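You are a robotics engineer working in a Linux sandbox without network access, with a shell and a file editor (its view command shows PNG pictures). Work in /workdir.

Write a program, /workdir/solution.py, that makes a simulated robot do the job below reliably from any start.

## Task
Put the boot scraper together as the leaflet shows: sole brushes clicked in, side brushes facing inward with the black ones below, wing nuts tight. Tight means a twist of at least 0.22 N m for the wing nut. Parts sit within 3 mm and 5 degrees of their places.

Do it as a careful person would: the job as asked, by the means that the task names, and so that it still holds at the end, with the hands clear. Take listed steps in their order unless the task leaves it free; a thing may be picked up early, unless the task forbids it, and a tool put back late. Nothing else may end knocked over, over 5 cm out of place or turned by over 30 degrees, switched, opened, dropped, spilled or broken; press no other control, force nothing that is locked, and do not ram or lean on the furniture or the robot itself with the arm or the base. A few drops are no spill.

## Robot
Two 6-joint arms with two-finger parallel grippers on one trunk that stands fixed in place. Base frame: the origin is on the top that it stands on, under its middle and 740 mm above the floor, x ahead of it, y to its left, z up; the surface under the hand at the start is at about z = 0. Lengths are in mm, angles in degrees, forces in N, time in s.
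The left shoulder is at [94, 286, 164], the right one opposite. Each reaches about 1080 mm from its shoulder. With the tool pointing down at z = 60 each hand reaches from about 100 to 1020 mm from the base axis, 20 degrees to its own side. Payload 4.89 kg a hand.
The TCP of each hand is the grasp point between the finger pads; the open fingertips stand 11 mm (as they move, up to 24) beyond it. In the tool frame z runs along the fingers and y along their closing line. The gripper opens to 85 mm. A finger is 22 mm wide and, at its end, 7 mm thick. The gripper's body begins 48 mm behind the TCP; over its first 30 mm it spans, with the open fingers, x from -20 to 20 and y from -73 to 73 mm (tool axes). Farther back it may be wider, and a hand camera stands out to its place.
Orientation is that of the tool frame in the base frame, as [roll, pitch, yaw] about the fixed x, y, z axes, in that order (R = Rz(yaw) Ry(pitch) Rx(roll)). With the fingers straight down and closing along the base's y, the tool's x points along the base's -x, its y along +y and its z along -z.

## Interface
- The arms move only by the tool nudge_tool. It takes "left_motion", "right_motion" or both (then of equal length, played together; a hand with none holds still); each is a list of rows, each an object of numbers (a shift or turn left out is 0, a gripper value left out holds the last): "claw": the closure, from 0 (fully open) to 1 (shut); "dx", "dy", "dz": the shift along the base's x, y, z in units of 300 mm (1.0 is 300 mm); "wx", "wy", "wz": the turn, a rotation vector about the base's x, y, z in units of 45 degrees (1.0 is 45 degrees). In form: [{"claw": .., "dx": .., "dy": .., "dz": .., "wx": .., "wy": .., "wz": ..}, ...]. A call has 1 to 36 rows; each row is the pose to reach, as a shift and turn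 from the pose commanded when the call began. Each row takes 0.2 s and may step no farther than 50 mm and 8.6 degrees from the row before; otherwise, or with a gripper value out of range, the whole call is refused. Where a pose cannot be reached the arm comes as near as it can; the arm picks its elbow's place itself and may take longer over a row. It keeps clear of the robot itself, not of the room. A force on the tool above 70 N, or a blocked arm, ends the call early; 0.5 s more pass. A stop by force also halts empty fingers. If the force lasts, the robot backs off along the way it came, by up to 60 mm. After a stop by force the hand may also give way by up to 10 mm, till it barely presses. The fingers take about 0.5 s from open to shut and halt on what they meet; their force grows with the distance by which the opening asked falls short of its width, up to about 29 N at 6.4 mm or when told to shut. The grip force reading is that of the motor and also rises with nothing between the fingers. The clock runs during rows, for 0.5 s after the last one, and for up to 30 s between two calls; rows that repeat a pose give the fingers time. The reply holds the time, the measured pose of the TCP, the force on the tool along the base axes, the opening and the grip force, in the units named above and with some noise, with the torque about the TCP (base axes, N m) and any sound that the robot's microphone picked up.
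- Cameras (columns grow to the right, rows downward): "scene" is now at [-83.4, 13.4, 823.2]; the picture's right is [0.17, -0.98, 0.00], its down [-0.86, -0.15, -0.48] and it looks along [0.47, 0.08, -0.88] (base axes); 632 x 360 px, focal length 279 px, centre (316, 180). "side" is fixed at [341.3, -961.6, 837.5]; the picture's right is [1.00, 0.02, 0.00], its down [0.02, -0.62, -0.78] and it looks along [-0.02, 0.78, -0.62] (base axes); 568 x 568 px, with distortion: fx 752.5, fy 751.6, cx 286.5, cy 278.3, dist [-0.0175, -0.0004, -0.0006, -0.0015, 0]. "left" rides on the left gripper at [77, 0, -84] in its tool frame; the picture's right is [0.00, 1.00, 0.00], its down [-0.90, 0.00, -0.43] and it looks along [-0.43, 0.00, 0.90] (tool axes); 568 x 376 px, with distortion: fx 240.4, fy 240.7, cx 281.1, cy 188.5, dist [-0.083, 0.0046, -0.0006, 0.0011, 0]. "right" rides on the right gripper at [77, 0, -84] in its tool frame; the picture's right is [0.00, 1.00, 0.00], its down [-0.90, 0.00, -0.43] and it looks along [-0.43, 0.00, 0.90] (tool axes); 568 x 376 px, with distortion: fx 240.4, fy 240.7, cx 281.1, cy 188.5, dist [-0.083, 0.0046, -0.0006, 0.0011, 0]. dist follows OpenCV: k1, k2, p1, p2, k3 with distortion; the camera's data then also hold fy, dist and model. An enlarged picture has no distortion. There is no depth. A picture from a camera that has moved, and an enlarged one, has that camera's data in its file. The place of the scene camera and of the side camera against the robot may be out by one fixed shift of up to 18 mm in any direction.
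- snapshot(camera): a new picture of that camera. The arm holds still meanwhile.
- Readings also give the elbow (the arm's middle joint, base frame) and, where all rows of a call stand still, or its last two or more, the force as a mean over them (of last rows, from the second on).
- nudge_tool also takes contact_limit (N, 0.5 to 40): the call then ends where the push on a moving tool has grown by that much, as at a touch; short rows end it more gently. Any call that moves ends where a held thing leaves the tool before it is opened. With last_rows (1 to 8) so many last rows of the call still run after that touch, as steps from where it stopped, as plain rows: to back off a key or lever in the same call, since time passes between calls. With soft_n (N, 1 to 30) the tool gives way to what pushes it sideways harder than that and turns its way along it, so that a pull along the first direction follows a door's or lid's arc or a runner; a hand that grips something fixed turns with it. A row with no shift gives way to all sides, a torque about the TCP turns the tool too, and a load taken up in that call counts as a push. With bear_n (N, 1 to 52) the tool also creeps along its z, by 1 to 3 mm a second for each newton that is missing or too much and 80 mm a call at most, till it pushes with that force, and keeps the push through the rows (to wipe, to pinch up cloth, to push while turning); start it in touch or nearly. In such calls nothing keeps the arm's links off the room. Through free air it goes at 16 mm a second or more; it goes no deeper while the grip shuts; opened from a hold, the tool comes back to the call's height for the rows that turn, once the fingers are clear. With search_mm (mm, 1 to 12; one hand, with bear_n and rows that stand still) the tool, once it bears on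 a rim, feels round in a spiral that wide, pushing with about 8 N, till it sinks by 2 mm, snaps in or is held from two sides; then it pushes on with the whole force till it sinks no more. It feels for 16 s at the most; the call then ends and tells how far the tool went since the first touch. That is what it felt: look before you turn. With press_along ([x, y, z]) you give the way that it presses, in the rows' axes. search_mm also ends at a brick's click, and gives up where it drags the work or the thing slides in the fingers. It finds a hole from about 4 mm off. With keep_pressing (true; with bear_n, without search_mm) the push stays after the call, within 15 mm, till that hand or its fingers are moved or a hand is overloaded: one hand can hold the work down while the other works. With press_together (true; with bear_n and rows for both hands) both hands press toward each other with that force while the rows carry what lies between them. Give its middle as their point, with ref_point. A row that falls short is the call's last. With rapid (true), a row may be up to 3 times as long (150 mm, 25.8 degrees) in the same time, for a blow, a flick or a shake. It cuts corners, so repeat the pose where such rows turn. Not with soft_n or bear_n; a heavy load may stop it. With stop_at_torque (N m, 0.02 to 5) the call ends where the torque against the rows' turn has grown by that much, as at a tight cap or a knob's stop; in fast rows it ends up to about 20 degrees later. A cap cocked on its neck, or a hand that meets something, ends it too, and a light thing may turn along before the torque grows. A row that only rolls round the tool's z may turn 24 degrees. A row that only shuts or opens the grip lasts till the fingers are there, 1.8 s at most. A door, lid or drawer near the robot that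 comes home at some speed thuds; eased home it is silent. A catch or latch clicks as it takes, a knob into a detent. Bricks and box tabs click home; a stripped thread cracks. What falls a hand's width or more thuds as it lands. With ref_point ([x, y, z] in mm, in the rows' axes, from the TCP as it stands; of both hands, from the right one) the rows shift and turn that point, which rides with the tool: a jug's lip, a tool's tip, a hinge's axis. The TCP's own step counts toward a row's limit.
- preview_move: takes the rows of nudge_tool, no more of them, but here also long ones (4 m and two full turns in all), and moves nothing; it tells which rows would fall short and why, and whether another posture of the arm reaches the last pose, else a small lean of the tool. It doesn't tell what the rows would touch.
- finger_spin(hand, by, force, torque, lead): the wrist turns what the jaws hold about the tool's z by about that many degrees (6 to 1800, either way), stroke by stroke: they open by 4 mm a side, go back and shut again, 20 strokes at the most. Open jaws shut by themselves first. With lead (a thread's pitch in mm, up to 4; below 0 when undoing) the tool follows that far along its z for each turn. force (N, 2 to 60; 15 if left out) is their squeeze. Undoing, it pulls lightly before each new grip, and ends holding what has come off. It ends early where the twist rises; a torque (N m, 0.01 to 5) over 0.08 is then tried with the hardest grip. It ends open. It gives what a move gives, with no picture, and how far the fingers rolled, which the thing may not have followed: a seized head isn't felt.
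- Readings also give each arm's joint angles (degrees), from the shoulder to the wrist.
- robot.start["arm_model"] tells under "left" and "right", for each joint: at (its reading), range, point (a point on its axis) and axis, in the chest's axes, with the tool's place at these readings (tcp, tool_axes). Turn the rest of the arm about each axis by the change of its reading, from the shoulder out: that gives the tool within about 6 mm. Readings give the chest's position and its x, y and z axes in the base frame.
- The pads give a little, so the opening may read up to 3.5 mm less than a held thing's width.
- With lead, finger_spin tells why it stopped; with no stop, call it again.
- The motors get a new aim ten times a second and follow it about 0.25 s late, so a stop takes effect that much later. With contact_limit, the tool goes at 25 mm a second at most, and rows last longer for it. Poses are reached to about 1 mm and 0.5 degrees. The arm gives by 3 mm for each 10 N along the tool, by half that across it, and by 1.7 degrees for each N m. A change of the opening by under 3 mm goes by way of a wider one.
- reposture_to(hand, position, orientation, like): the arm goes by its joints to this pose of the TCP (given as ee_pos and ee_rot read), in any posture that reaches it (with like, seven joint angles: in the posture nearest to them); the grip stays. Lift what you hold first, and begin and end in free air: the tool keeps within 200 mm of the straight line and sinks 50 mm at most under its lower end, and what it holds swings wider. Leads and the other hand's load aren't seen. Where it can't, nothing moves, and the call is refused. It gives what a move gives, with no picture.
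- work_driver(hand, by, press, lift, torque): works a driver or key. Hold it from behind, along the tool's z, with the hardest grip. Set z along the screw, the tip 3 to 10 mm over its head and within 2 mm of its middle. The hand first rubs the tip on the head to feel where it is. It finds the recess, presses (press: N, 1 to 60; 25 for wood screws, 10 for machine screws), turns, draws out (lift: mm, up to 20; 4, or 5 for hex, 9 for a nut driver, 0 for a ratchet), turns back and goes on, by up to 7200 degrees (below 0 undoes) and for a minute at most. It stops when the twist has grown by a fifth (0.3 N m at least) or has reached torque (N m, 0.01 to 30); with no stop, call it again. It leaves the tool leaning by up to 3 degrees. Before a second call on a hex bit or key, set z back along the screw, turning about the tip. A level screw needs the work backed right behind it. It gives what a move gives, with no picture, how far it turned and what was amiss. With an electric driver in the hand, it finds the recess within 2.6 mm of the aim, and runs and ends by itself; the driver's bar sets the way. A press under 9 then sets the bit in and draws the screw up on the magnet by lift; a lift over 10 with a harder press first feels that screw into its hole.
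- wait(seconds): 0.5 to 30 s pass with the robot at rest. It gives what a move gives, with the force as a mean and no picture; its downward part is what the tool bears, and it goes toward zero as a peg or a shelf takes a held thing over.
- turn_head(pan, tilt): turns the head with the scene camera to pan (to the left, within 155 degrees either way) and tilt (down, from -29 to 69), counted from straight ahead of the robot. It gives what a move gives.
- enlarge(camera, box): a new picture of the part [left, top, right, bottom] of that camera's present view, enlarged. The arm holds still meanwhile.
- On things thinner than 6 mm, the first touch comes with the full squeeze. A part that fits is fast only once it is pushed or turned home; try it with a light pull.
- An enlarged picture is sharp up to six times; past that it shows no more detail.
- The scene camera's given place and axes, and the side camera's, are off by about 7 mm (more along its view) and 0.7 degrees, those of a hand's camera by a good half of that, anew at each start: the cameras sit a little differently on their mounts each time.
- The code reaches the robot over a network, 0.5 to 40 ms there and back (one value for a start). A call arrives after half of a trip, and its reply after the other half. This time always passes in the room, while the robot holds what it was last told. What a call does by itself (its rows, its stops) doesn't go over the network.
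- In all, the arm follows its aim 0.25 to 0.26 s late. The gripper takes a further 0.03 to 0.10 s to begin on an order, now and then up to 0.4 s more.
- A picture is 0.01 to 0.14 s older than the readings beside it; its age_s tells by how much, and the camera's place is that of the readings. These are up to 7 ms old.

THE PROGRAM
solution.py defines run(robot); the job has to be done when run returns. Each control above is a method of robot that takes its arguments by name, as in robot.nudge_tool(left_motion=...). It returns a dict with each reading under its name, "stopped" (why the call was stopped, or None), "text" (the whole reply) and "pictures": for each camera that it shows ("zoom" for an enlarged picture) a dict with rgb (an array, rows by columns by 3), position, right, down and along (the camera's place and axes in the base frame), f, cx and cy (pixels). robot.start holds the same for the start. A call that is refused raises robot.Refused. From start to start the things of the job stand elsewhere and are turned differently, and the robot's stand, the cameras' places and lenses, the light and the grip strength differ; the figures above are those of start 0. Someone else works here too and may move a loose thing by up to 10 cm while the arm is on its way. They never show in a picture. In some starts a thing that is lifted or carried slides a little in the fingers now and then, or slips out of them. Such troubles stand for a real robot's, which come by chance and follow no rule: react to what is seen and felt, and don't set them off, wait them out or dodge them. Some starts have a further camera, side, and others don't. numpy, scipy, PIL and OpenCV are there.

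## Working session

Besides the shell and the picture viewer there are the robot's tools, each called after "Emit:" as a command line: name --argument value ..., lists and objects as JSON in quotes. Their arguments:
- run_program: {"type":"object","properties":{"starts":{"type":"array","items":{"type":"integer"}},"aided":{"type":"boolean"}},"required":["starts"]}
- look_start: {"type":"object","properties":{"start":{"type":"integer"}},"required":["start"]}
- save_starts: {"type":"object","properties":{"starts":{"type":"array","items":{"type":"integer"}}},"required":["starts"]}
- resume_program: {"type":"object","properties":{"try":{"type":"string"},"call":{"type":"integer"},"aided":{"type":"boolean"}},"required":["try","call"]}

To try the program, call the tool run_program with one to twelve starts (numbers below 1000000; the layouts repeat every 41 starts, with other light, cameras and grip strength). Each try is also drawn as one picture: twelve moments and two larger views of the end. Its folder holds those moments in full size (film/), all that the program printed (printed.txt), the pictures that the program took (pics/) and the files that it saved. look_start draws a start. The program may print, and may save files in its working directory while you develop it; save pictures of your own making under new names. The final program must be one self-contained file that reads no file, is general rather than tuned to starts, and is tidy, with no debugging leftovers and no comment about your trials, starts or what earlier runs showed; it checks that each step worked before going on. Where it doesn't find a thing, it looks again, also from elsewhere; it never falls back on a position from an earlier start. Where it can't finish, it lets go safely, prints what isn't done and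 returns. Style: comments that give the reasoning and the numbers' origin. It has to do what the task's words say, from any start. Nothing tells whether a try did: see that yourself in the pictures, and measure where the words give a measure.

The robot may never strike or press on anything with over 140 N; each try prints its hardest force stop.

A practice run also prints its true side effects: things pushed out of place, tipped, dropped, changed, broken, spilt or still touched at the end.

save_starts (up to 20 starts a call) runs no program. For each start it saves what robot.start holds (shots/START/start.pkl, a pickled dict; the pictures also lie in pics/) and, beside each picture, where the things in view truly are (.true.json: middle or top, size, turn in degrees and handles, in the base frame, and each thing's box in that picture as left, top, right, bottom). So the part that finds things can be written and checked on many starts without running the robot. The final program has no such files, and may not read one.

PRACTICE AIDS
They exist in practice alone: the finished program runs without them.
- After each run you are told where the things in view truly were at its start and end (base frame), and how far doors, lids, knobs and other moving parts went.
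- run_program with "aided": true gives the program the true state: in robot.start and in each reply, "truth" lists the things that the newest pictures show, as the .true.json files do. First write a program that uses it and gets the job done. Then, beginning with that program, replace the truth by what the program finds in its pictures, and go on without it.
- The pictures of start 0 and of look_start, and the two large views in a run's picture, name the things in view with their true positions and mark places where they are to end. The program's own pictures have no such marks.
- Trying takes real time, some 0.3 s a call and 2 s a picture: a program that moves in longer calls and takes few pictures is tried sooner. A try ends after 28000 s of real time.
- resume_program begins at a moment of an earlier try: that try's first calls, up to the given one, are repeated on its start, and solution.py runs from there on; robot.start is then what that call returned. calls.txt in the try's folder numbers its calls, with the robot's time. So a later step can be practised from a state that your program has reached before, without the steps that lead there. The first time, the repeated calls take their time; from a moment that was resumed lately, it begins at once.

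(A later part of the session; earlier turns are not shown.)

```bash
cd /workdir; ls; wc -l src/*.py; cat dev/build.sh; cat dev/tail_log.py; cat dev/ed.py
```

```text
data
dev
pics
runs
shots
solution.py
src
start0
v
   18 src/p0_head.py
   82 src/p1_geom.py
  109 src/p2_room.py
  137 src/p3_picture.py
  291 src/p4_hand.py
  122 src/p5_things.py
  162 src/p6_find.py
  139 src/p7_fit.py
  150 src/p8_grip.py
  205 src/p90_look.py
  242 src/p91_handle.py
   77 src/p92_job.py
 1734 total
#!/bin/bash
# usage: build.sh [tail.py]
cd /workdir/src; cat p[0-9]*.py > /workdir/dev/main.py
cp /workdir/dev/main.py /workdir/solution.py
if [ -n "$1" ]; then cat /workdir/dev/$1 >> /workdir/solution.py; fi

import pickle, time, traceback
np.set_printoptions(precision=1,suppress=True,linewidth=200)
OUT=open('log.txt','w',buffering=1); CALLS=open('all.txt','w',buffering=1)
NAMES={'sole brush':SOLE,'scraper bar':BAR,'spacer sleeve':SLEEVE,'stiff side brush':BLACK,'soft side brush':YELLOW,'wing nut':NUT,'scraper base':BASE}
G=dict(n=0,t=0,truth=[],pics=[],tag='',real=time.time())
def say(*a):
    s='%4d %5.0f '%(G['n'],G['t'])+' '.join(('%.2f'%x if isinstance(x,(float,np.floating)) else str(x)) for x in a); print(s,file=OUT); print(s,file=CALLS)
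class Spy:
    def __init__(s,robot): s.r=robot; s.start=robot.start; s.Refused=robot.Refused
    def __getattr__(s,n):
        def f(**k):
            r=getattr(s.r,n)(**k); G['n']+=1; G['t']=r.get('time_s',G['t'])
            if n in('snapshot','enlarge'): G['truth']=r.get('truth',[])
            if n=='nudge_tool':
                side='left' if 'left_motion' in k else 'right'; rows=k[side+'_motion']
                heard=[l for l in r['text'].splitlines() if l.startswith('heard')]
                print('   %d %.1f %s r%d'%(G['n'],G['t'],side[0],len(rows)),{a:b for a,b in k.items() if 'motion' not in a} or '',r[side+'_ee_pos'],r[side+'_ee_rot'],'F',r[side+'_wrist_force'],'M',r[side+'_moment'],'w',r[side+'_gripper_width'],(r['stopped'] or '')[:110],heard or '',file=CALLS)
                if heard or (r['stopped'] and not re.search('torque grew|as much as was asked',r['stopped'])): say('   !',heard,r['stopped'])
                if 'search_mm' in k: say('   search:',[l for l in r['text'].splitlines() if not re.match('(left|right|time|chest|head)',l)])
            return r
        return f
import re
def true(kind,xy):
    c=[t for t in G['truth'] if NAMES.get(t['name']) is kind]
    if not c: return None
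    t=min(c,key=lambda t:norm(np.array(t['centre'])-xy))
    return np.array(t['centre'],float),t['yaw']-(90 if kind in (SOLE,BLACK,YELLOW) else 0),t.get('tilt',0)
def off(thing,yaw):
    t=true(thing.kind,thing.points([0,0,thing.kind.height/2]))
    if t is None: return ''
    return 'true-est %s dz %.1f yaw %.1f tilt %s'%((t[0][:2]-thing.xy)@about_z(yaw)[:2,:2],t[0][2]-thing.z-(50 if thing.kind is BASE else thing.kind.height/2),0 if thing.kind is SLEEVE else wrap(t[1]-thing.yaw,180),t[2])
def pack(p,hand,tag,**k):
    return dict(tag=tag,n=G['n'],side=hand.side,pose=hand.pose,width=hand.width,img=cv2.imencode('.jpg',p.rgb,[cv2.IMWRITE_JPEG_QUALITY,97,cv2.IMWRITE_JPEG_SAMPLING_FACTOR,cv2.IMWRITE_JPEG_SAMPLING_FACTOR_444])[1],hidden=np.packbits(p.hidden),
      place=p.given_place,axes=p.given_axes,focal=p.focal,centre=p.centre,dist=p.distortion,mount=hand.camera.mount,tint=hand.camera.table_tint,truth=G['truth'],**k)
def flat(t): return None if t is None else (t.kind.name,t.xy,t.yaw,t.z)
def _pic(name):
    old=getattr(Hand,name)
    def new(self,*a):
        p=old(self,*a); G['pics'].append(pack(p,self,G['tag'],how=name,base=flat(self.room.base),held=flat(self.grip and self.grip.part(self.pose)),arg=G.get('arg'),filled=len(self.room.filled))); return p
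    setattr(Hand,name,new)
_pic('zoom'); _pic('snapshot')
def hook(name,before=None,after=None):
    old=globals()[name]
    def new(*a,**k):
        tag=G['tag']; G['tag']=name
        if before: before(*a,**k)
        try: r=old(*a,**k)
        except Trouble as e:
            if not getattr(e,'said',0): say('TROUBLE in',name,':',e); e.said=1
            raise
        finally: G['tag']=tag
        if after: after(r,*a,**k)
        return r
    globals()[name]=new
hook('calibrate',after=lambda r,h:say('calibrate',r,h[0].room.base.xy,h[0].room.base.yaw,h[0].room.base.z,off(h[0].room.base,0)))
hook('survey',after=lambda r,h:say('survey',h[0].room.corner,len(h[0].room.clutter),[(p.kind.name[:4],*np.round(p.xy).astype(int).tolist(),round(float(p.score),2)) for p in h[0].room.loose if p.score<SURE_MATCH[p.kind]],len(h[0].room.loose)))
hook('look_down',before=lambda h,xy:G.update(arg=xy))
hook('search',before=lambda h,k,n=None:say('search',k.name,n),after=lambda r,h,k,n=None:say('  known',[(*np.round(p.xy).astype(int).tolist(),round(float(p.score),2)) for p in h[0].room.loose if p.kind is k]))
hook('locate_base',before=lambda h,o:G.update(b=h.room.base),after=lambda r,h,o:say('  base',h.room.base.xy-G['b'].xy,h.room.base.yaw-G['b'].yaw,off(h.room.base,0)))
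hook('inspect',before=lambda h,p,**k:G.update(arg=flat(p)),after=lambda r,h,p,**k:say('  inspect',r.xy-p.xy,r.yaw-p.yaw,off(r,h.pose[5])))
hook('seen_in_hand',after=lambda r,h:say('  in hand',np.array2string(r,precision=2),'w',h.width,off(h.grip.part(h.pose),h.pose[5])))
hook('pick_up',before=lambda g,p:say('PICK',g.hand.side,p.kind.name,p.xy,'local',g.local,'open',g.opening,'cost',g.cost))
hook('put_down',after=lambda r,h,p=None:say('PUT',h.room.loose[-1].xy))
hook('pull_base',before=lambda h:say('PULL',h[0].room.base.xy),after=lambda r,h:say('  pulled',h[0].room.base.xy))
G['states']=[]
def state(H):
    r=H[0].room
    return dict(n=G['n'],corner=r.corner,fixtures=r.fixtures,clutter=list(r.clutter),base=flat(r.base),loose=[flat(p)+(p.score,) for p in r.loose],filled=[[i for i,q in enumerate(itertools.chain(*STEPS)) if q==p][0] for p in r.filled],
        hands=[dict(pose=h.pose,aim=h.aim,shunned=list(h.shunned),grip=h.grip and (h.grip.kind.name,h.grip.local,h.grip.opening,h.grip.width)) for h in H])
class Enough(Exception): pass
def count(*a):
    G['troubles']=G.get('troubles',0)+1
    if a: G['states'].append(state(a[0]))
    if G['troubles']>LIMIT: raise Enough()
hook('line_up'); hook('recover',before=count); hook('advance',before=lambda *a: G['t']>MAXT and (G.update(troubles=99),count()))
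hook('slide_in',after=lambda r,h,home:say('  slide',r,h.pose[2]-home[2],'calls',G['n']-G['n0'],'xy',(h.pose-home)[:2]@about_z(home[5])[:2,:2]),before=lambda *a:G.update(n0=G['n']))
hook('thread_on',after=lambda r,h:say('  thread',r,h.pose[2],'calls',G['n']-G['n0']),before=lambda *a:G.update(n0=G['n']))
LIMIT=6; MAXT=2000
hook('click_in',after=lambda r,h,home:say('  click',r,h.pose[2]-home[2]))
hook('start_nut',after=lambda r,h:say('  start nut',r,h.grip.part(h.pose).z))
hook('tighten',after=lambda r,h,f:say('  tight',(f[2]-h.pose[2])/.625,h.moment[2]))
hook('fit',after=lambda r,h,p,y:say('FITTED',p.kind.name,p.xy))
_run=run
def run(robot):
    try: _run(Spy(robot))
    except Enough: say('ENOUGH')
    except BaseException:
        say(traceback.format_exc()); raise
    finally:
        say('END cpu',time.process_time(),'real',time.time()-G['real'],'pics',len(G['pics'])); pickle.dump(G['pics'],open('data.pkl','wb')); pickle.dump(G['states'],open('states.pkl','wb'))
import re,os
os.chdir('/workdir/src')
def sub(f,a,b,n=1):
    s=open(f).read(); assert s.count(a)>=1,(f,a); open(f,'w').write(s.replace(a,b,n))
def func(f,name,new):
    s=open(f).read()
    m=re.search(r'^def %s\(.*?\n(?=\n\n\S|\n*\Z)'%name,s,re.S|re.M); assert m,name
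    open(f,'w').write(s[:m.start()]+new.lstrip('\n')+s[m.end():])
```

```bash
cd /workdir/src; cat p0_head.py p1_geom.py p2_room.py p3_picture.py
```

```text
"""Puts the boot scraper together with two arms, seeing only through the hand cameras.

Lengths are in mm, angles in degrees, forces in N. A pose of a hand is six numbers: the TCP,
the tool's tilt from straight down (a rotation vector about x and y) and its yaw. At yaw 0 the
fingers close along y and the hand camera is on the robot's side of them.
"""
import itertools
from dataclasses import dataclass, replace

import cv2
import numpy as np
from scipy import ndimage
from scipy.optimize import least_squares
from scipy.spatial.transform import Rotation
from scipy.stats import theilslopes

cv2.setNumThreads(1)


# ---------------------------------------------------------------- geometry

UP = np.array([0.0, 0.0, 1.0])
TOOL_DOWN = np.diag([-1.0, 1.0, -1.0])


class Trouble(Exception):
    """A step cannot be finished the way it was begun."""


class BaseLost(Trouble):
    pass


class PartLost(Trouble):
    def __init__(self, message, part):
        super().__init__(message)
        self.part = part


def rotation(vector):
    return Rotation.from_rotvec(vector, degrees=True).as_matrix()


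def rotation_vector(matrix):
    return Rotation.from_matrix(matrix).as_rotvec(degrees=True)


def about_z(angle):
    return rotation(np.multiply.outer(angle, UP))


def heading(angle):
    return np.stack([np.cos(np.radians(angle)), np.sin(np.radians(angle))], -1)


def wrap(angle, period=360.0):
    return (angle + period / 2) % period - period / 2


def norm(vectors):
    return np.linalg.norm(vectors, axis=-1)


def make_pose(xy, z, yaw, lean=0.0, roll=0.0):
    """lean turns the tool about its closing line (the wrist away from the camera), roll across."""
    tilt = lean * heading(yaw + 90) + roll * heading(yaw)
    return np.array([xy[0], xy[1], z, tilt[0], tilt[1], yaw], float)


def at_height(pose, z):
    return np.r_[pose[:2], z, pose[3:]]


def lift(height):
    """The change of a pose that raises it."""
    return np.r_[height * UP, 0, 0, 0]


def tool_axes(pose):
    pose = np.asarray(pose, float)
    tilt = np.concatenate([pose[..., 3:5], np.zeros_like(pose[..., :1])], -1)
    return rotation(tilt) @ about_z(pose[..., 5]) @ TOOL_DOWN


def pose_from(position, axes):
    axis = np.cross(-UP, axes[:, 2])
    tilt = axis / max(norm(axis), 1e-9) * np.degrees(np.arctan2(norm(axis), -axes[2, 2]))
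    level = rotation(-tilt) @ axes @ TOOL_DOWN
    return np.r_[position, tilt[:2], np.degrees(np.arctan2(level[1, 0], level[0, 0]))]


def from_tool(poses, points):
    """Points given in the tool frame, in the base frame, for each of the poses."""
    return np.asarray(poses)[..., None, :3] + points @ np.swapaxes(tool_axes(poses), -1, -2)


def stride(step):
    """Length of a change of pose; a row allows 50 mm or 8.6 degrees, so a degree counts 5.8."""
    return np.maximum(norm(step[..., :3]), 5.8 * norm(step[..., 3:]))


# ---------------------------------------------------------------- room and arms

def box(xy, yaw, length, width, top, wedge=False):
    """A box that stands on the table; a wedge rises along its length from nothing to its top."""
    slope = heading(np.degrees(np.arctan2(top, length))) if wedge else (0, 0)
    return [xy[0], xy[1], *heading(yaw), length / 2, width / 2, top, *slope]


def box_distance(points, boxes):
    """Distance of each point from the nearest of the boxes."""
    x, y, cos, sin, half_length, half_width, top, run, rise = np.asarray(boxes, np.float32).T
    px, py, pz = np.moveaxis(np.asarray(points, np.float32), -1, 0)[..., None]
    along, across = (px - x) * cos + (py - y) * sin, (py - y) * cos - (px - x) * sin
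    outside = np.sqrt(np.maximum(np.abs(along) - half_length, 0) ** 2 + np.maximum(pz - top, 0) ** 2
                      + np.maximum(np.abs(across) - half_width, 0) ** 2)
    return np.maximum(outside, pz * run - (along + half_length) * rise).min(-1)


def on_table(xy):
    return np.concatenate([xy, np.zeros_like(xy[..., :1])], -1)


def sphere_gap(centres, radii, others, other_radii):
    gaps = norm(centres[..., :, None, :] - others[..., None, :, :])
    return (gaps - radii[:, None] - other_radii).min((-1, -2))


def fingertip(width):
    """How far the tips stand beyond the TCP: they swing on 57 mm links, 11 mm when open."""
    return 11 + 57.15 * (np.sqrt(1 - ((width / 2 - 5.75) / 57.15) ** 2) - 0.766)


# Camera, the box opposite it, body, knuckles and fingers as spheres in the tool frame (x, y, z, radius).
HAND_SPHERES = np.array([[82, 0, -107, 27], [-45, 0, -108, 30], [0, 0, -135, 45], [0, 0, -95, 45],
                         [0, -49, -80, 22], [0, 49, -80, 22], [0, -48, -42, 24], [0, 48, -42, 24],
                         [0, -28, 5, 20], [0, 28, 5, 20]], float)
CAMERA_AT = np.array([77.0, 0.0, -84.0])


class Linkage:
    """Where the links of one arm go for a pose of its hand, with the elbow up.

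    The lengths are those of robot.start["arm_model"]. The forearm swings in a plane through the
    first axis; the upper arm and the tool lie 138 and 134 mm beside it, toward the other arm.
    """
    UPPER, FORE, WRIST, TOOL, ASIDE = 425.0, 392.0, 100.0, 242.0, 134.0

    def __init__(self, shoulder):
        self.shoulder = np.asarray(shoulder, float)
        self.inward = -np.sign(self.shoulder[1])

    def bearing(self, poses):
        """Direction of the arm's plane; the last joint stands at the hand's yaw less this."""
        wrist = (poses[..., :3] - self.TOOL * tool_axes(poses)[..., 2] - self.shoulder)[..., :2]
        aside = np.arcsin(np.minimum(self.ASIDE / norm(wrist), 1))
        return np.degrees(np.arctan2(wrist[..., 1], wrist[..., 0]) - self.inward * aside)

    def unwound(self, poses):
        """The same poses, with the yaw counted the way the last joint gets there."""
        poses = np.array(poses, float)
        bearing = self.bearing(poses)
        poses[..., 5] = bearing + wrap(poses[..., 5] - bearing)
        return poses

    def spheres(self, poses):
        """Centres (pose by sphere), radii, and how far each pose is from what the arm cannot do."""
        poses = np.atleast_2d(poses)
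        axes = tool_axes(poses)
        tool = axes[:, :, 2]
        out = np.c_[heading(self.bearing(poses)), np.zeros(len(poses))]
        left = np.cross(UP, out)
        aside = self.inward * left
        wrist2 = poses[:, :3] - self.TOOL * tool
        link = np.cross(tool, left)
        link /= norm(link)[:, None]
        wrist1 = wrist2 - self.WRIST * link - self.ASIDE * aside
        reach = wrist1 - self.shoulder
        span = norm(reach)
        bend = (self.UPPER ** 2 + span ** 2 - self.FORE ** 2) / (2 * self.UPPER * span)
        rise = np.arctan2(reach[:, 2], (reach * out).sum(1)) + np.arccos(np.clip(bend, -1, 1))
        elbow = self.shoulder + self.UPPER * (np.cos(rise)[:, None] * out + np.outer(np.sin(rise), UP))
        shoulder = self.shoulder + 0 * out

        def rod(start, end, radius, count):
            shares = np.linspace(0, 1, count)[:, None]
            return start[:, None] + shares * (end - start)[:, None], np.full(count, radius)

        # Radii of the housings, as seen beside lengths that are known.
        root = [rod(shoulder - 140 * UP, shoulder + 20 * UP, 64.0, 3),
                rod(shoulder + 50 * aside, shoulder + 150 * aside, 61.0, 3),
                rod(shoulder + 138 * aside, elbow + 138 * aside, 52.0, 10)]
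        middle = [rod(elbow + 20 * aside, elbow + 147 * aside, 60.0, 3),
                  rod(elbow + 7 * aside, wrist1 + 7 * aside, 42.0, 10)]
        end = [rod(wrist1 - 13 * aside, wrist1 + 90 * aside, 44.0, 3),
               rod(wrist2 - 110 * link, wrist2, 44.0, 3),
               rod(wrist2 - 20 * tool, wrist2 + 60 * tool, 44.0, 3),
               (from_tool(poses, HAND_SPHERES[:, :3]), HAND_SPHERES[:, 3])]

        def joined(rods):
            return np.concatenate([c for c, _ in rods], 1), np.concatenate([r for _, r in rods])

        # The last joint ends at 175 degrees and the elbow's ends leave a span of 118 to 817 mm.
        # preview_move refuses poses in which these spheres come within 25 mm of the arm's own root.
        spin = np.degrees(np.arccos(np.clip(-(axes[:, :, 0] * link).sum(1), -1, 1)))
        slack = np.min([2 * (168 - spin), 2 * (810 - span), span - 130, 2 * (175 - np.degrees(rise)),
                        norm((wrist2 - self.shoulder)[:, :2]) - self.ASIDE - 20,
                        sphere_gap(*joined(end), *joined(root)) - 25], 0)
        return (*joined(root + middle + end), slack)

# ---------------------------------------------------------------- pictures

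class Camera:
    """What is learnt about a hand camera: how it sits off its given place, and its colour cast."""

    def __init__(self):
        self.mount = np.zeros(6)  # shift and turn, in the camera's own axes
        self.table_tint = None


class Picture:
    def __init__(self, data, camera):
        self.rgb = np.asarray(data["rgb"])
        self.camera = camera
        self.given_place = np.array(data["position"], float)
        self.given_axes = np.array([data["right"], data["down"], data["along"]], float).T
        self.focal = np.array([data["f"], data.get("fy") or data["f"]], float)
        self.centre = np.array([data["cx"], data["cy"]], float)
        self.distortion = np.array(data["dist"], float) if "dist" in data else np.zeros(5)
        self.hidden = np.zeros(self.rgb.shape[:2], np.uint8)  # where the robot is in the way

    @property
    def place(self):
        return self.given_place + self.given_axes @ self.camera.mount[:3]

    @property
    def axes(self):
        return self.given_axes @ rotation(self.camera.mount[3:])

    def project(self, points):
        """Pixels of points; those behind or far beside the camera get a pixel far outside."""
        local = (np.asarray(points, float) - self.place) @ self.axes
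        depth = np.maximum(local[..., 2], 1e-3)
        x, y = local[..., 0] / depth, local[..., 1] / depth
        k1, k2, p1, p2, _ = self.distortion
        r2 = np.minimum(x * x + y * y, 4.0)
        gain = 1 + k1 * r2 + k2 * r2 * r2
        pixels = np.stack([x * gain + 2 * p1 * x * y + p2 * (r2 + 2 * x * x),
                           y * gain + 2 * p2 * x * y + p1 * (r2 + 2 * y * y)], -1)
        return np.clip(pixels * self.focal + self.centre, -1e4, 1e4)

    def shows(self, points):
        column, row = np.moveaxis(np.round(self.project(points)).astype(int), -1, 0)
        rows, columns = self.hidden.shape
        inside = (column > 1) & (column < columns - 2) & (row > 1) & (row < rows - 2)
        return inside & (self.hidden[np.clip(row, 0, rows - 1), np.clip(column, 0, columns - 1)] == 0)

    def pixel_size(self, point):
        return ((point - self.place) @ self.axes[:, 2]) / self.focal[0]

    def rays(self, pixels):
        lens = np.array([[self.focal[0], 0, self.centre[0]], [0, self.focal[1], self.centre[1]], [0, 0, 1]])
        flat = cv2.undistortPoints(np.reshape(pixels, (-1, 1, 2)).astype(float), lens, self.distortion)[:, 0]
        rays = np.c_[flat, np.ones(len(flat))] @ self.axes.T
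        return (rays / norm(rays)[:, None]).reshape(*np.shape(pixels)[:-1], 3)

    def hide_spheres(self, centres, radii):
        rows, columns = self.hidden.shape
        coarse = np.stack(np.meshgrid(np.linspace(0, columns, 72), np.linspace(0, rows, 48)), -1)
        views = centres - self.place
        hit = self.rays(coarse) @ views.T > np.sqrt(np.maximum(norm(views) ** 2 - radii ** 2, 1))
        self.hidden |= cv2.resize(hit.any(-1).astype(np.uint8), (columns, rows))

    def hide(self, corners):
        cv2.fillConvexPoly(self.hidden, cv2.convexHull(self.project(corners).astype(np.int32)), 1)

    def sample(self, points, blur=0.0):
        """Colours at a grid of points, smoothed over so many pixels."""
        image = self.rgb.astype(np.float32)
        if blur > 0.3:
            image = cv2.GaussianBlur(image, (0, 0), blur)
        return cv2.remap(image, self.project(points).astype(np.float32), None, cv2.INTER_LINEAR,
                         borderMode=cv2.BORDER_REPLICATE)


def tints(rgb):
    """Red and blue against green, and green itself, as logarithms: shade changes only the last."""
    log = np.log(np.asarray(rgb, np.float32) + 2)
    return np.stack([log[..., 0] - log[..., 1], log[..., 2] - log[..., 1], log[..., 1]], -1)


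def learn_table_tint(picture):
    """Table and paper are the two big smooth surfaces in view, and the table is the yellower."""
    tint = tints(cv2.GaussianBlur(picture.rgb.astype(np.float32), (0, 0), 1.5))
    slope = np.hypot(*np.gradient(tint[..., 2]))
    smooth = tint[(cv2.blur(slope, (7, 7)) < 0.008) & (tint[..., 2] > np.log(40))]
    counts, reds, blues = np.histogram2d(smooth[:, 0], smooth[:, 1], 120, [[-0.6, 0.6]] * 2)
    counts = ndimage.gaussian_filter(counts, 1.5)
    peaks = np.argwhere((counts == ndimage.maximum_filter(counts, 7)) & (counts > 0.4 * counts.max()))
    red, blue = peaks[np.argmin(peaks[:, 1])]
    near = smooth[norm(smooth[:, :2] - [reds[red] + 0.005, blues[blue] + 0.005]) < 0.04]
    picture.camera.table_tint = np.median(near, 0)


class Plan:
    """The table seen from straight above at one height, pieced together from pictures.

    Columns run along x and rows along y. Each cell comes from the picture that sees it most
    steeply and sharply, and holds its tints less those of the bare table.
    """

    def __init__(self, pictures, low, high, z, cell):
        self.low, self.cell = np.asarray(low, float), cell
        self.xy = np.stack(np.meshgrid(np.arange(low[0], high[0], cell), np.arange(low[1], high[1], cell)), -1)
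        points = on_table(self.xy) + z * UP
        self.tint = np.zeros(points.shape, np.float32)
        best, glare = np.zeros(points.shape[:2]), np.zeros(points.shape[:2], bool)
        for picture in pictures:
            rays = picture.place - points
            worth = picture.shows(points) * (rays[..., 2] / norm(rays)) ** 3 * picture.focal[0] / rays[..., 2]
            rgb = picture.sample(points, max(0.5 * cell * worth.max(), 0.7))
            better = worth > best
            self.tint[better] = tints(rgb[better]) - picture.camera.table_tint
            best[better], glare[better] = worth[better], rgb[better][:, 0] > 250
        self.seen = best > 0
        self.glare = self.opened(glare & (self.tint[..., 1] > -0.05), 24)  # overexposed table turns white

    def opened(self, mask, narrowest):
        square = np.ones((int(narrowest / self.cell) | 1,) * 2, np.uint8)
        return cv2.morphologyEx(mask.astype(np.uint8), cv2.MORPH_OPEN, square) > 0

    def patches(self, mask, narrowest, least_area):
        """The cells' places for each connected patch of a mask, without thin bits and small ones."""
        labels, count = ndimage.label(self.opened(mask & self.seen, narrowest))
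        patches = [self.xy[labels == i + 1] for i in range(count)]
        return [patch for patch in patches if len(patch) * self.cell ** 2 > least_area]


def table_corner(pictures):
    """The far and the left edge of the table, as far as the pictures show bare table."""
    plan = Plan(pictures, (0, -700), (1100, 1200), 0, 4.0)
    patches = plan.patches((norm(plan.tint[..., :2]) < 0.055) & (plan.tint[..., 2] > -1.2), 20, 5000)
    if not patches:
        raise Trouble("the table is not in view")
    return np.percentile(np.concatenate(patches), 99.7, axis=0)
```

```bash
cd /workdir/src; cat p4_hand.py
```

```text
# ---------------------------------------------------------------- hands

TRAVEL_Z = 180.0  # TCP height at which any held part clears the studs with room to spare
MARGIN = 14.0  # kept between an arm and the room; long rows stray by up to 8 mm
SIGHT = 13.0  # the middle of the view that the fingers leave free lies this far off the tool's z
NOTHING = np.zeros((0, 4))


def finger_points(width):
    """Outline of the two fingers in the tool frame: 22 mm wide, 7 mm thick at the tip."""
    rings = [(0, 11, 7), (6, 11, 12.5), (20, 11, 13.5), (33, 12, 17), (42, 14, 32), (62, 20, 36)]
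    return np.array([[[x * half, side * min(width / 2 + y * thick, 73), fingertip(width) - back]
                      for back, half, thick in rings for x in (-1, 0, 1) for y in (0, 1)]
                     for side in (-1, 1)])


class Hand:
    """One arm: its readings, its motions and its camera."""

    def __init__(self, robot, side, room):
        self.robot, self.side, self.room = robot, side, room
        start = robot.start
        self.arm = Linkage(np.add(start["arm_model"][side]["point"][0], start["chest position"]))
        self.camera = Camera()
        self.other = None
        self.grip = None  # on the part that it carries
        self.heard = ""
        self.shunned = []  # poses at which something went wrong
        self.read(start)
        self.first_pose = self.pose
        self.aim = self.pose  # the pose commanded, from which rows are counted
        self.parked = False

    def read(self, reply):
        self.reply = reply
        axes = Rotation.from_euler("xyz", reply[self.side + "_ee_rot"], degrees=True).as_matrix()
        self.pose = self.arm.unwound(pose_from(reply[self.side + "_ee_pos"], axes))
        self.force = np.array(reply[self.side + "_wrist_force"], float)
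        self.moment = np.array(reply[self.side + "_moment"], float)
        self.width = reply[self.side + "_gripper_width"]
        self.heard += " ".join(line for line in reply["text"].splitlines() if line.startswith("heard"))

    # -- single calls

    def follow(self, poses, width=None, **options):
        """One call through the poses. Returns whether it ran to its end."""
        poses = np.atleast_2d(poses)
        shifts = (poses[:, :3] - self.aim[:3]) / 300
        turns = rotation_vector(tool_axes(poses) @ tool_axes(self.aim).T) / 45
        rows = [dict(zip(("dx", "dy", "dz", "wx", "wy", "wz"), row.tolist())) for row in np.c_[shifts, turns]]
        if width is not None:
            rows[0]["claw"] = float(1 - width / 85)
        try:
            self.read(self.robot.nudge_tool(**{self.side + "_motion": rows}, **options))
        except self.robot.Refused as refusal:
            raise Trouble(f"a move was refused: {refusal}") from refusal
        self.parked = False
        stopped = bool(self.reply["stopped"])
        led_by_force = "bear_n" in options or "soft_n" in options
        fell_short = stride(self.pose - self.arm.unwound(poses[-1])) > 25
        self.aim = self.pose if stopped or led_by_force or fell_short else self.arm.unwound(poses[-1])
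        if fell_short and not (stopped or led_by_force):
            self.shunned.append(self.arm.unwound(poses[-1]))
        if self.grip is not None and self.width < self.grip.width - 5:
            part, self.grip = self.grip.part(self.pose), None
            raise PartLost(f"the {part.kind.name} has slipped out of the fingers", part)
        return not (stopped or (fell_short and not led_by_force))

    def hold(self, rows=1, width=None, **options):
        return self.follow([self.aim] * rows, width, **options)

    def line(self, goal, width=None, step=45.0, ease=False, **options):
        """A straight move. The arm strays the more the longer its last rows, so ease shortens them."""
        start = self.aim
        length = stride(goal - start)
        rests, last = [0.0], 1.0 if ease else step
        while rests[-1] + last < length:
            rests.append(rests[-1] + last)
            last = min(1.5 * last, step)
        poses = [goal + (start - goal) * rest / max(length, 1e-9) for rest in reversed(rests)]
        # 20 rows turn by less than half a turn, beyond which a rotation vector is ambiguous.
        return all(self.follow(poses[i:i + 20], width, **options) for i in range(0, len(poses), 20))

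    def creep(self, goal, force=7.0):
        """A slow, straight move among things, which ends at a touch. Returns whether it got there."""
        return self.line(self.arm.unwound(goal), step=10, ease=True, contact_limit=force)

    def settle(self, goal, tolerance=0.55):
        """Creeps to a pose and corrects by the readings; the aim has steps of 1 mm and 0.5 degrees."""
        goal = self.arm.unwound(goal)
        if not self.creep(goal):
            raise Trouble("the hand met something")
        for _ in range(10):
            error = goal - self.pose
            sideways = (error[:3] @ tool_axes(goal))[:2]
            if max(np.abs(sideways).max(), abs(error[2]) / 2, np.abs(error[3:]).max() * 1.75) < tolerance:
                break
            self.follow(self.aim + 0.7 * error)

    def roll(self, angle, drop=0.0, **options):
        """Turns about the tool's own axis, for which a row allows 24 degrees."""
        count = int(abs(angle) / 23) + 1
        return self.follow(self.aim + np.outer(np.arange(1, count + 1) / count, [0, 0, -drop, 0, 0, angle]), **options)

    def sink(self, z, force):
        """Lets the tool bear down with a force, till it is at a height or sinks no more.

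        Returns how far it stays above that height. It sinks by 1.8 mm a second for each newton.
        """
        before = np.inf
        while z + 1.5 < self.pose[2] < before - 0.5:
            before = self.pose[2]
            self.hold(int(np.clip((before - z) / (0.36 * force) - 1, 2, 12)), bear_n=force)
        return self.pose[2] - z

    def tug(self):
        """Whether what is in the fingers stays where it is under a light pull."""
        return not self.follow([self.pose + lift(0.5 * i) for i in range(1, 11)], contact_limit=2.5)

    def let_go(self):
        self.grip = None
        self.hold(1, min(self.width + 8, 85))

    def rise(self, z=TRAVEL_Z):
        """Straight up, slowly at first, since the fingers may be between things."""
        start = self.aim
        heights = start[2] + np.cumsum(np.minimum(2 * 1.25 ** np.arange(35), 45))
        if z > start[2]:
            self.follow([at_height(start, h) for h in heights[heights < z]] + [at_height(start, z)])

    def lift_out(self):
        """Rises with a part. One that lies under the bulge of a shoulder is first drawn aside."""
        shifts = np.pad(np.r_[[[0, 0]], ring(15), ring(30), ring(50)], ((0, 0), (0, 4)))
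        furniture = self.room.furniture()
        gaps = np.array([self.room_left(np.linspace(self.aim + shift + lift(40), at_height(self.aim + shift, TRAVEL_Z), 6),
                                        boxes=furniture, fingers=False).min() for shift in shifts])
        shift = shifts[np.argmax(np.minimum(gaps, 1) - 0.05 * norm(shifts))]
        if shift.any():
            self.creep(self.aim + shift + lift(15))
        self.rise()

    # -- free ways

    def room_left(self, poses, load=None, boxes=None, other=None, fingers=True):
        """Least gap at each pose between this arm and everything else, its own limits included."""
        poses = np.atleast_2d(poses)
        if load is None:
            load = NOTHING if self.grip is None else self.grip.load()
        centres, radii, slack = self.arm.spheres(poses)
        others, other_radii, _ = self.other.arm.spheres(self.other.park_pose() if other is None else other)
        # The arms keep about 20 mm between these spheres by themselves, and stop there.
        gaps = [slack, sphere_gap(centres[:, 6:], radii[6:], others, other_radii) - 22]
        boxes = self.room.boxes() if boxes is None else boxes
        moving = slice(6, None if fingers else -4)  # the first six make up the shoulder
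        gaps.append((box_distance(centres[:, moving], boxes) - radii[moving]).min(1))
        if len(load):
            carried = from_tool(poses, load[:, :3])
            gaps += [(box_distance(carried, boxes) - load[:, 3]).min(1),
                     sphere_gap(carried, load[:, 3], centres[:, :29], radii[:29]),  # up to the wrist
                     sphere_gap(carried, load[:, 3], others, other_radii)]
        gaps = np.min(gaps, 0)
        for shunned in self.shunned:  # and all that lies under it
            gaps[(stride(at_height(shunned, 0) - poses * [1, 1, 0, 1, 1, 1]) < 10) & (poses[:, 2] < shunned[2] + 10)] = 0
        return gaps

    def park_pose(self):
        """High above its own shoulder, where the other arm passes underneath."""
        return make_pose(self.arm.shoulder[:2] + [250, 100 * self.arm.inward], 620, 0)

    def route(self, start, goal, other=None):
        """The corners of a short, clear way, or None."""
        ends = start, goal = self.arm.unwound([start, goal])
        boxes = self.room.boxes()
        tight = np.maximum(self.room_left(ends, None, boxes, other), -15) - 3

        def clear(poses):
            # Near an end that lies closer to something, the margin grows from what is there.
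            needed = np.minimum(MARGIN, (tight + 0.1 * stride(poses[:, None] - ends)).min(1))
            return self.room_left(poses, None, boxes, other) >= needed

        def joins(a, b):
            return clear(np.linspace(a, b, int(stride(b - a) / 20) + 2)[1:]).all()

        if joins(start, goal):
            return [goal]
        middle = (start + goal) / 2
        spots = [start[:2], goal[:2], middle[:2]] + [
            self.arm.shoulder[:2] + reach * heading(angle * self.arm.inward)
            for reach, angle in itertools.product((260, 360, 470), (-30, -5, 20, 45, 70))]
        turns = [start[3:], goal[3:], middle[3:], start[3:] * UP, goal[3:] * UP]
        stops = self.arm.unwound([np.r_[xy, z, turn] for xy, z, turn in
                                  itertools.product(spots, (200, 270, 350, 450, 560), turns)])
        stops = np.unique(stops[clear(stops)].round(1), axis=0)
        # Ways grow from both ends, by way of the stops with the least detour first, till they meet.
        trees = [[start]], [[goal]]
        for stop in sorted(stops, key=lambda stop: stride(stop - ends).sum() + 0.3 * norm(stop[:3] - ends[:, :3]).sum()):
            links = [next((way for way in tree[:1] + sorted(tree[1:], key=lambda way: stride(way[-1] - stop))[:3]
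                           if joins(way[-1], stop)), None) for tree in trees]
            if all(links):
                way, corners = links[0] + [stop] + links[1][::-1], [0]
                while corners[-1] < len(way) - 1:  # leaves out the corners that are not needed
                    corners.append(next((i for i in range(len(way) - 1, corners[-1] + 1, -1)
                                         if joins(way[corners[-1]], way[i])), corners[-1] + 1))
                return [way[i] for i in corners[1:]]
            for tree, link in zip(trees, links):
                tree += [link + [stop]] if link else []
        return None

    def travel(self, goal, width=None):
        """Goes to a pose in free air by a clear way, the other arm having made room."""
        self.other.park()
        self._travel(goal, width, self.other.pose)

    def park(self):
        if not self.parked:
            self._travel(self.park_pose(), None, self.other.pose)
            self.parked = True

    def _travel(self, goal, width, other):
        way = self.route(self.aim, goal, other)
        if way is None:
            raise Trouble(f"no clear way for the {self.side} arm")
        for corner in way:
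            needed = stride(corner - self.aim) > 0.5 or width is not None
            if needed and not self.line(corner, width, ease=self.room_left(corner)[0] < 2 * MARGIN):
                raise Trouble(f"the {self.side} arm was held up on its way")
            width = None

    def first_clear(self, poses, costs):
        """The cheapest of some poses in free air at which the arm is clear, or None."""
        order = np.argsort(costs)
        for chunk in np.array_split(order, len(order) // 60 + 1):
            clear = chunk[self.room_left(poses[chunk]) >= MARGIN + 4]
            if len(clear):
                return clear[0]
        return None

    def viewpoint(self, target, distance, lowest=TRAVEL_Z):
        """A pose from which the camera sees a point from as nearly above as the room allows.

        Returns the pose and by how many degrees the view is off the vertical, or None.
        """
        ways = np.array(list(itertools.product(range(-180, 180, 20), (-24, -12, 0, 12, 24), range(-36, 37, 12))))
        poses = np.array([make_pose((0, 0), 0, yaw, SIGHT + lean, roll) for yaw, lean, roll in ways])
        sight = np.array([-np.sin(np.radians(SIGHT)), 0, np.cos(np.radians(SIGHT))])
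        poses[:, :3] = target - tool_axes(poses) @ (CAMERA_AT + distance * sight)
        poses[:, 2] = np.maximum(poses[:, 2], lowest)
        poses = self.arm.unwound(poses)
        slant = norm(ways[:, 1:])
        best = self.first_clear(poses, slant + 0.1 * np.abs(poses[:, 5] - self.pose[5]))
        return None if best is None else (poses[best], slant[best])

    # -- pictures

    def picture_from(self, data, pose=None):
        """A picture with the places marked in which the arms and the own fingers hide the table."""
        pose = self.pose if pose is None else pose
        picture = Picture(data, self.camera)
        centres, radii, _ = self.arm.spheres(pose)
        picture.hide_spheres(centres[0, :-13], radii[:-13] + 12)  # the last 13 are the hand itself
        centres, radii, _ = self.other.arm.spheres(self.other.pose)
        picture.hide_spheres(centres[0], radii + 12)
        for finger in from_tool(pose, finger_points(self.width).reshape(-1, 3)).reshape(2, -1, 6, 3):
            for lower, upper in zip(finger, finger[1:]):
                picture.hide(np.r_[lower, upper])
        picture.hide(from_tool(pose, np.array(list(itertools.product((-20, 20), (-73, 73), (-46, -62))))))  # the body
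        return picture

    def view(self, pose):
        """What the camera would take in at a pose, as a picture whose colours mean nothing."""
        data = self.robot.start["pictures"][self.side]
        turn = tool_axes(pose) @ tool_axes(self.first_pose).T
        moved = {axis: turn @ data[axis] for axis in ("right", "down", "along")}
        moved["position"] = pose[:3] + turn @ (data["position"] - self.first_pose[:3])
        return self.picture_from({**data, **moved}, pose)

    def snapshot(self):
        return self.picture_from(self.robot.snapshot(camera=self.side)["pictures"][self.side])

    def zoom(self, points):
        """An enlarged picture that takes in the points, as far as they lie in the camera's view."""
        view = self.view(self.pose)
        size = np.array(view.rgb.shape[1::-1], float)
        pixels = np.clip(view.project(np.reshape(points, (-1, 3))), 0, size)
        low, high = pixels.min(0), pixels.max(0)
        extent = np.minimum(np.maximum(high - low, size / 6), size)  # sharp up to six times
        low = np.clip((low + high - extent) / 2, 0, size - extent)
        frame = [int(value) for value in np.r_[low, low + extent]]
        return self.picture_from(self.robot.enlarge(camera=self.side, box=frame)["pictures"]["zoom"])
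```

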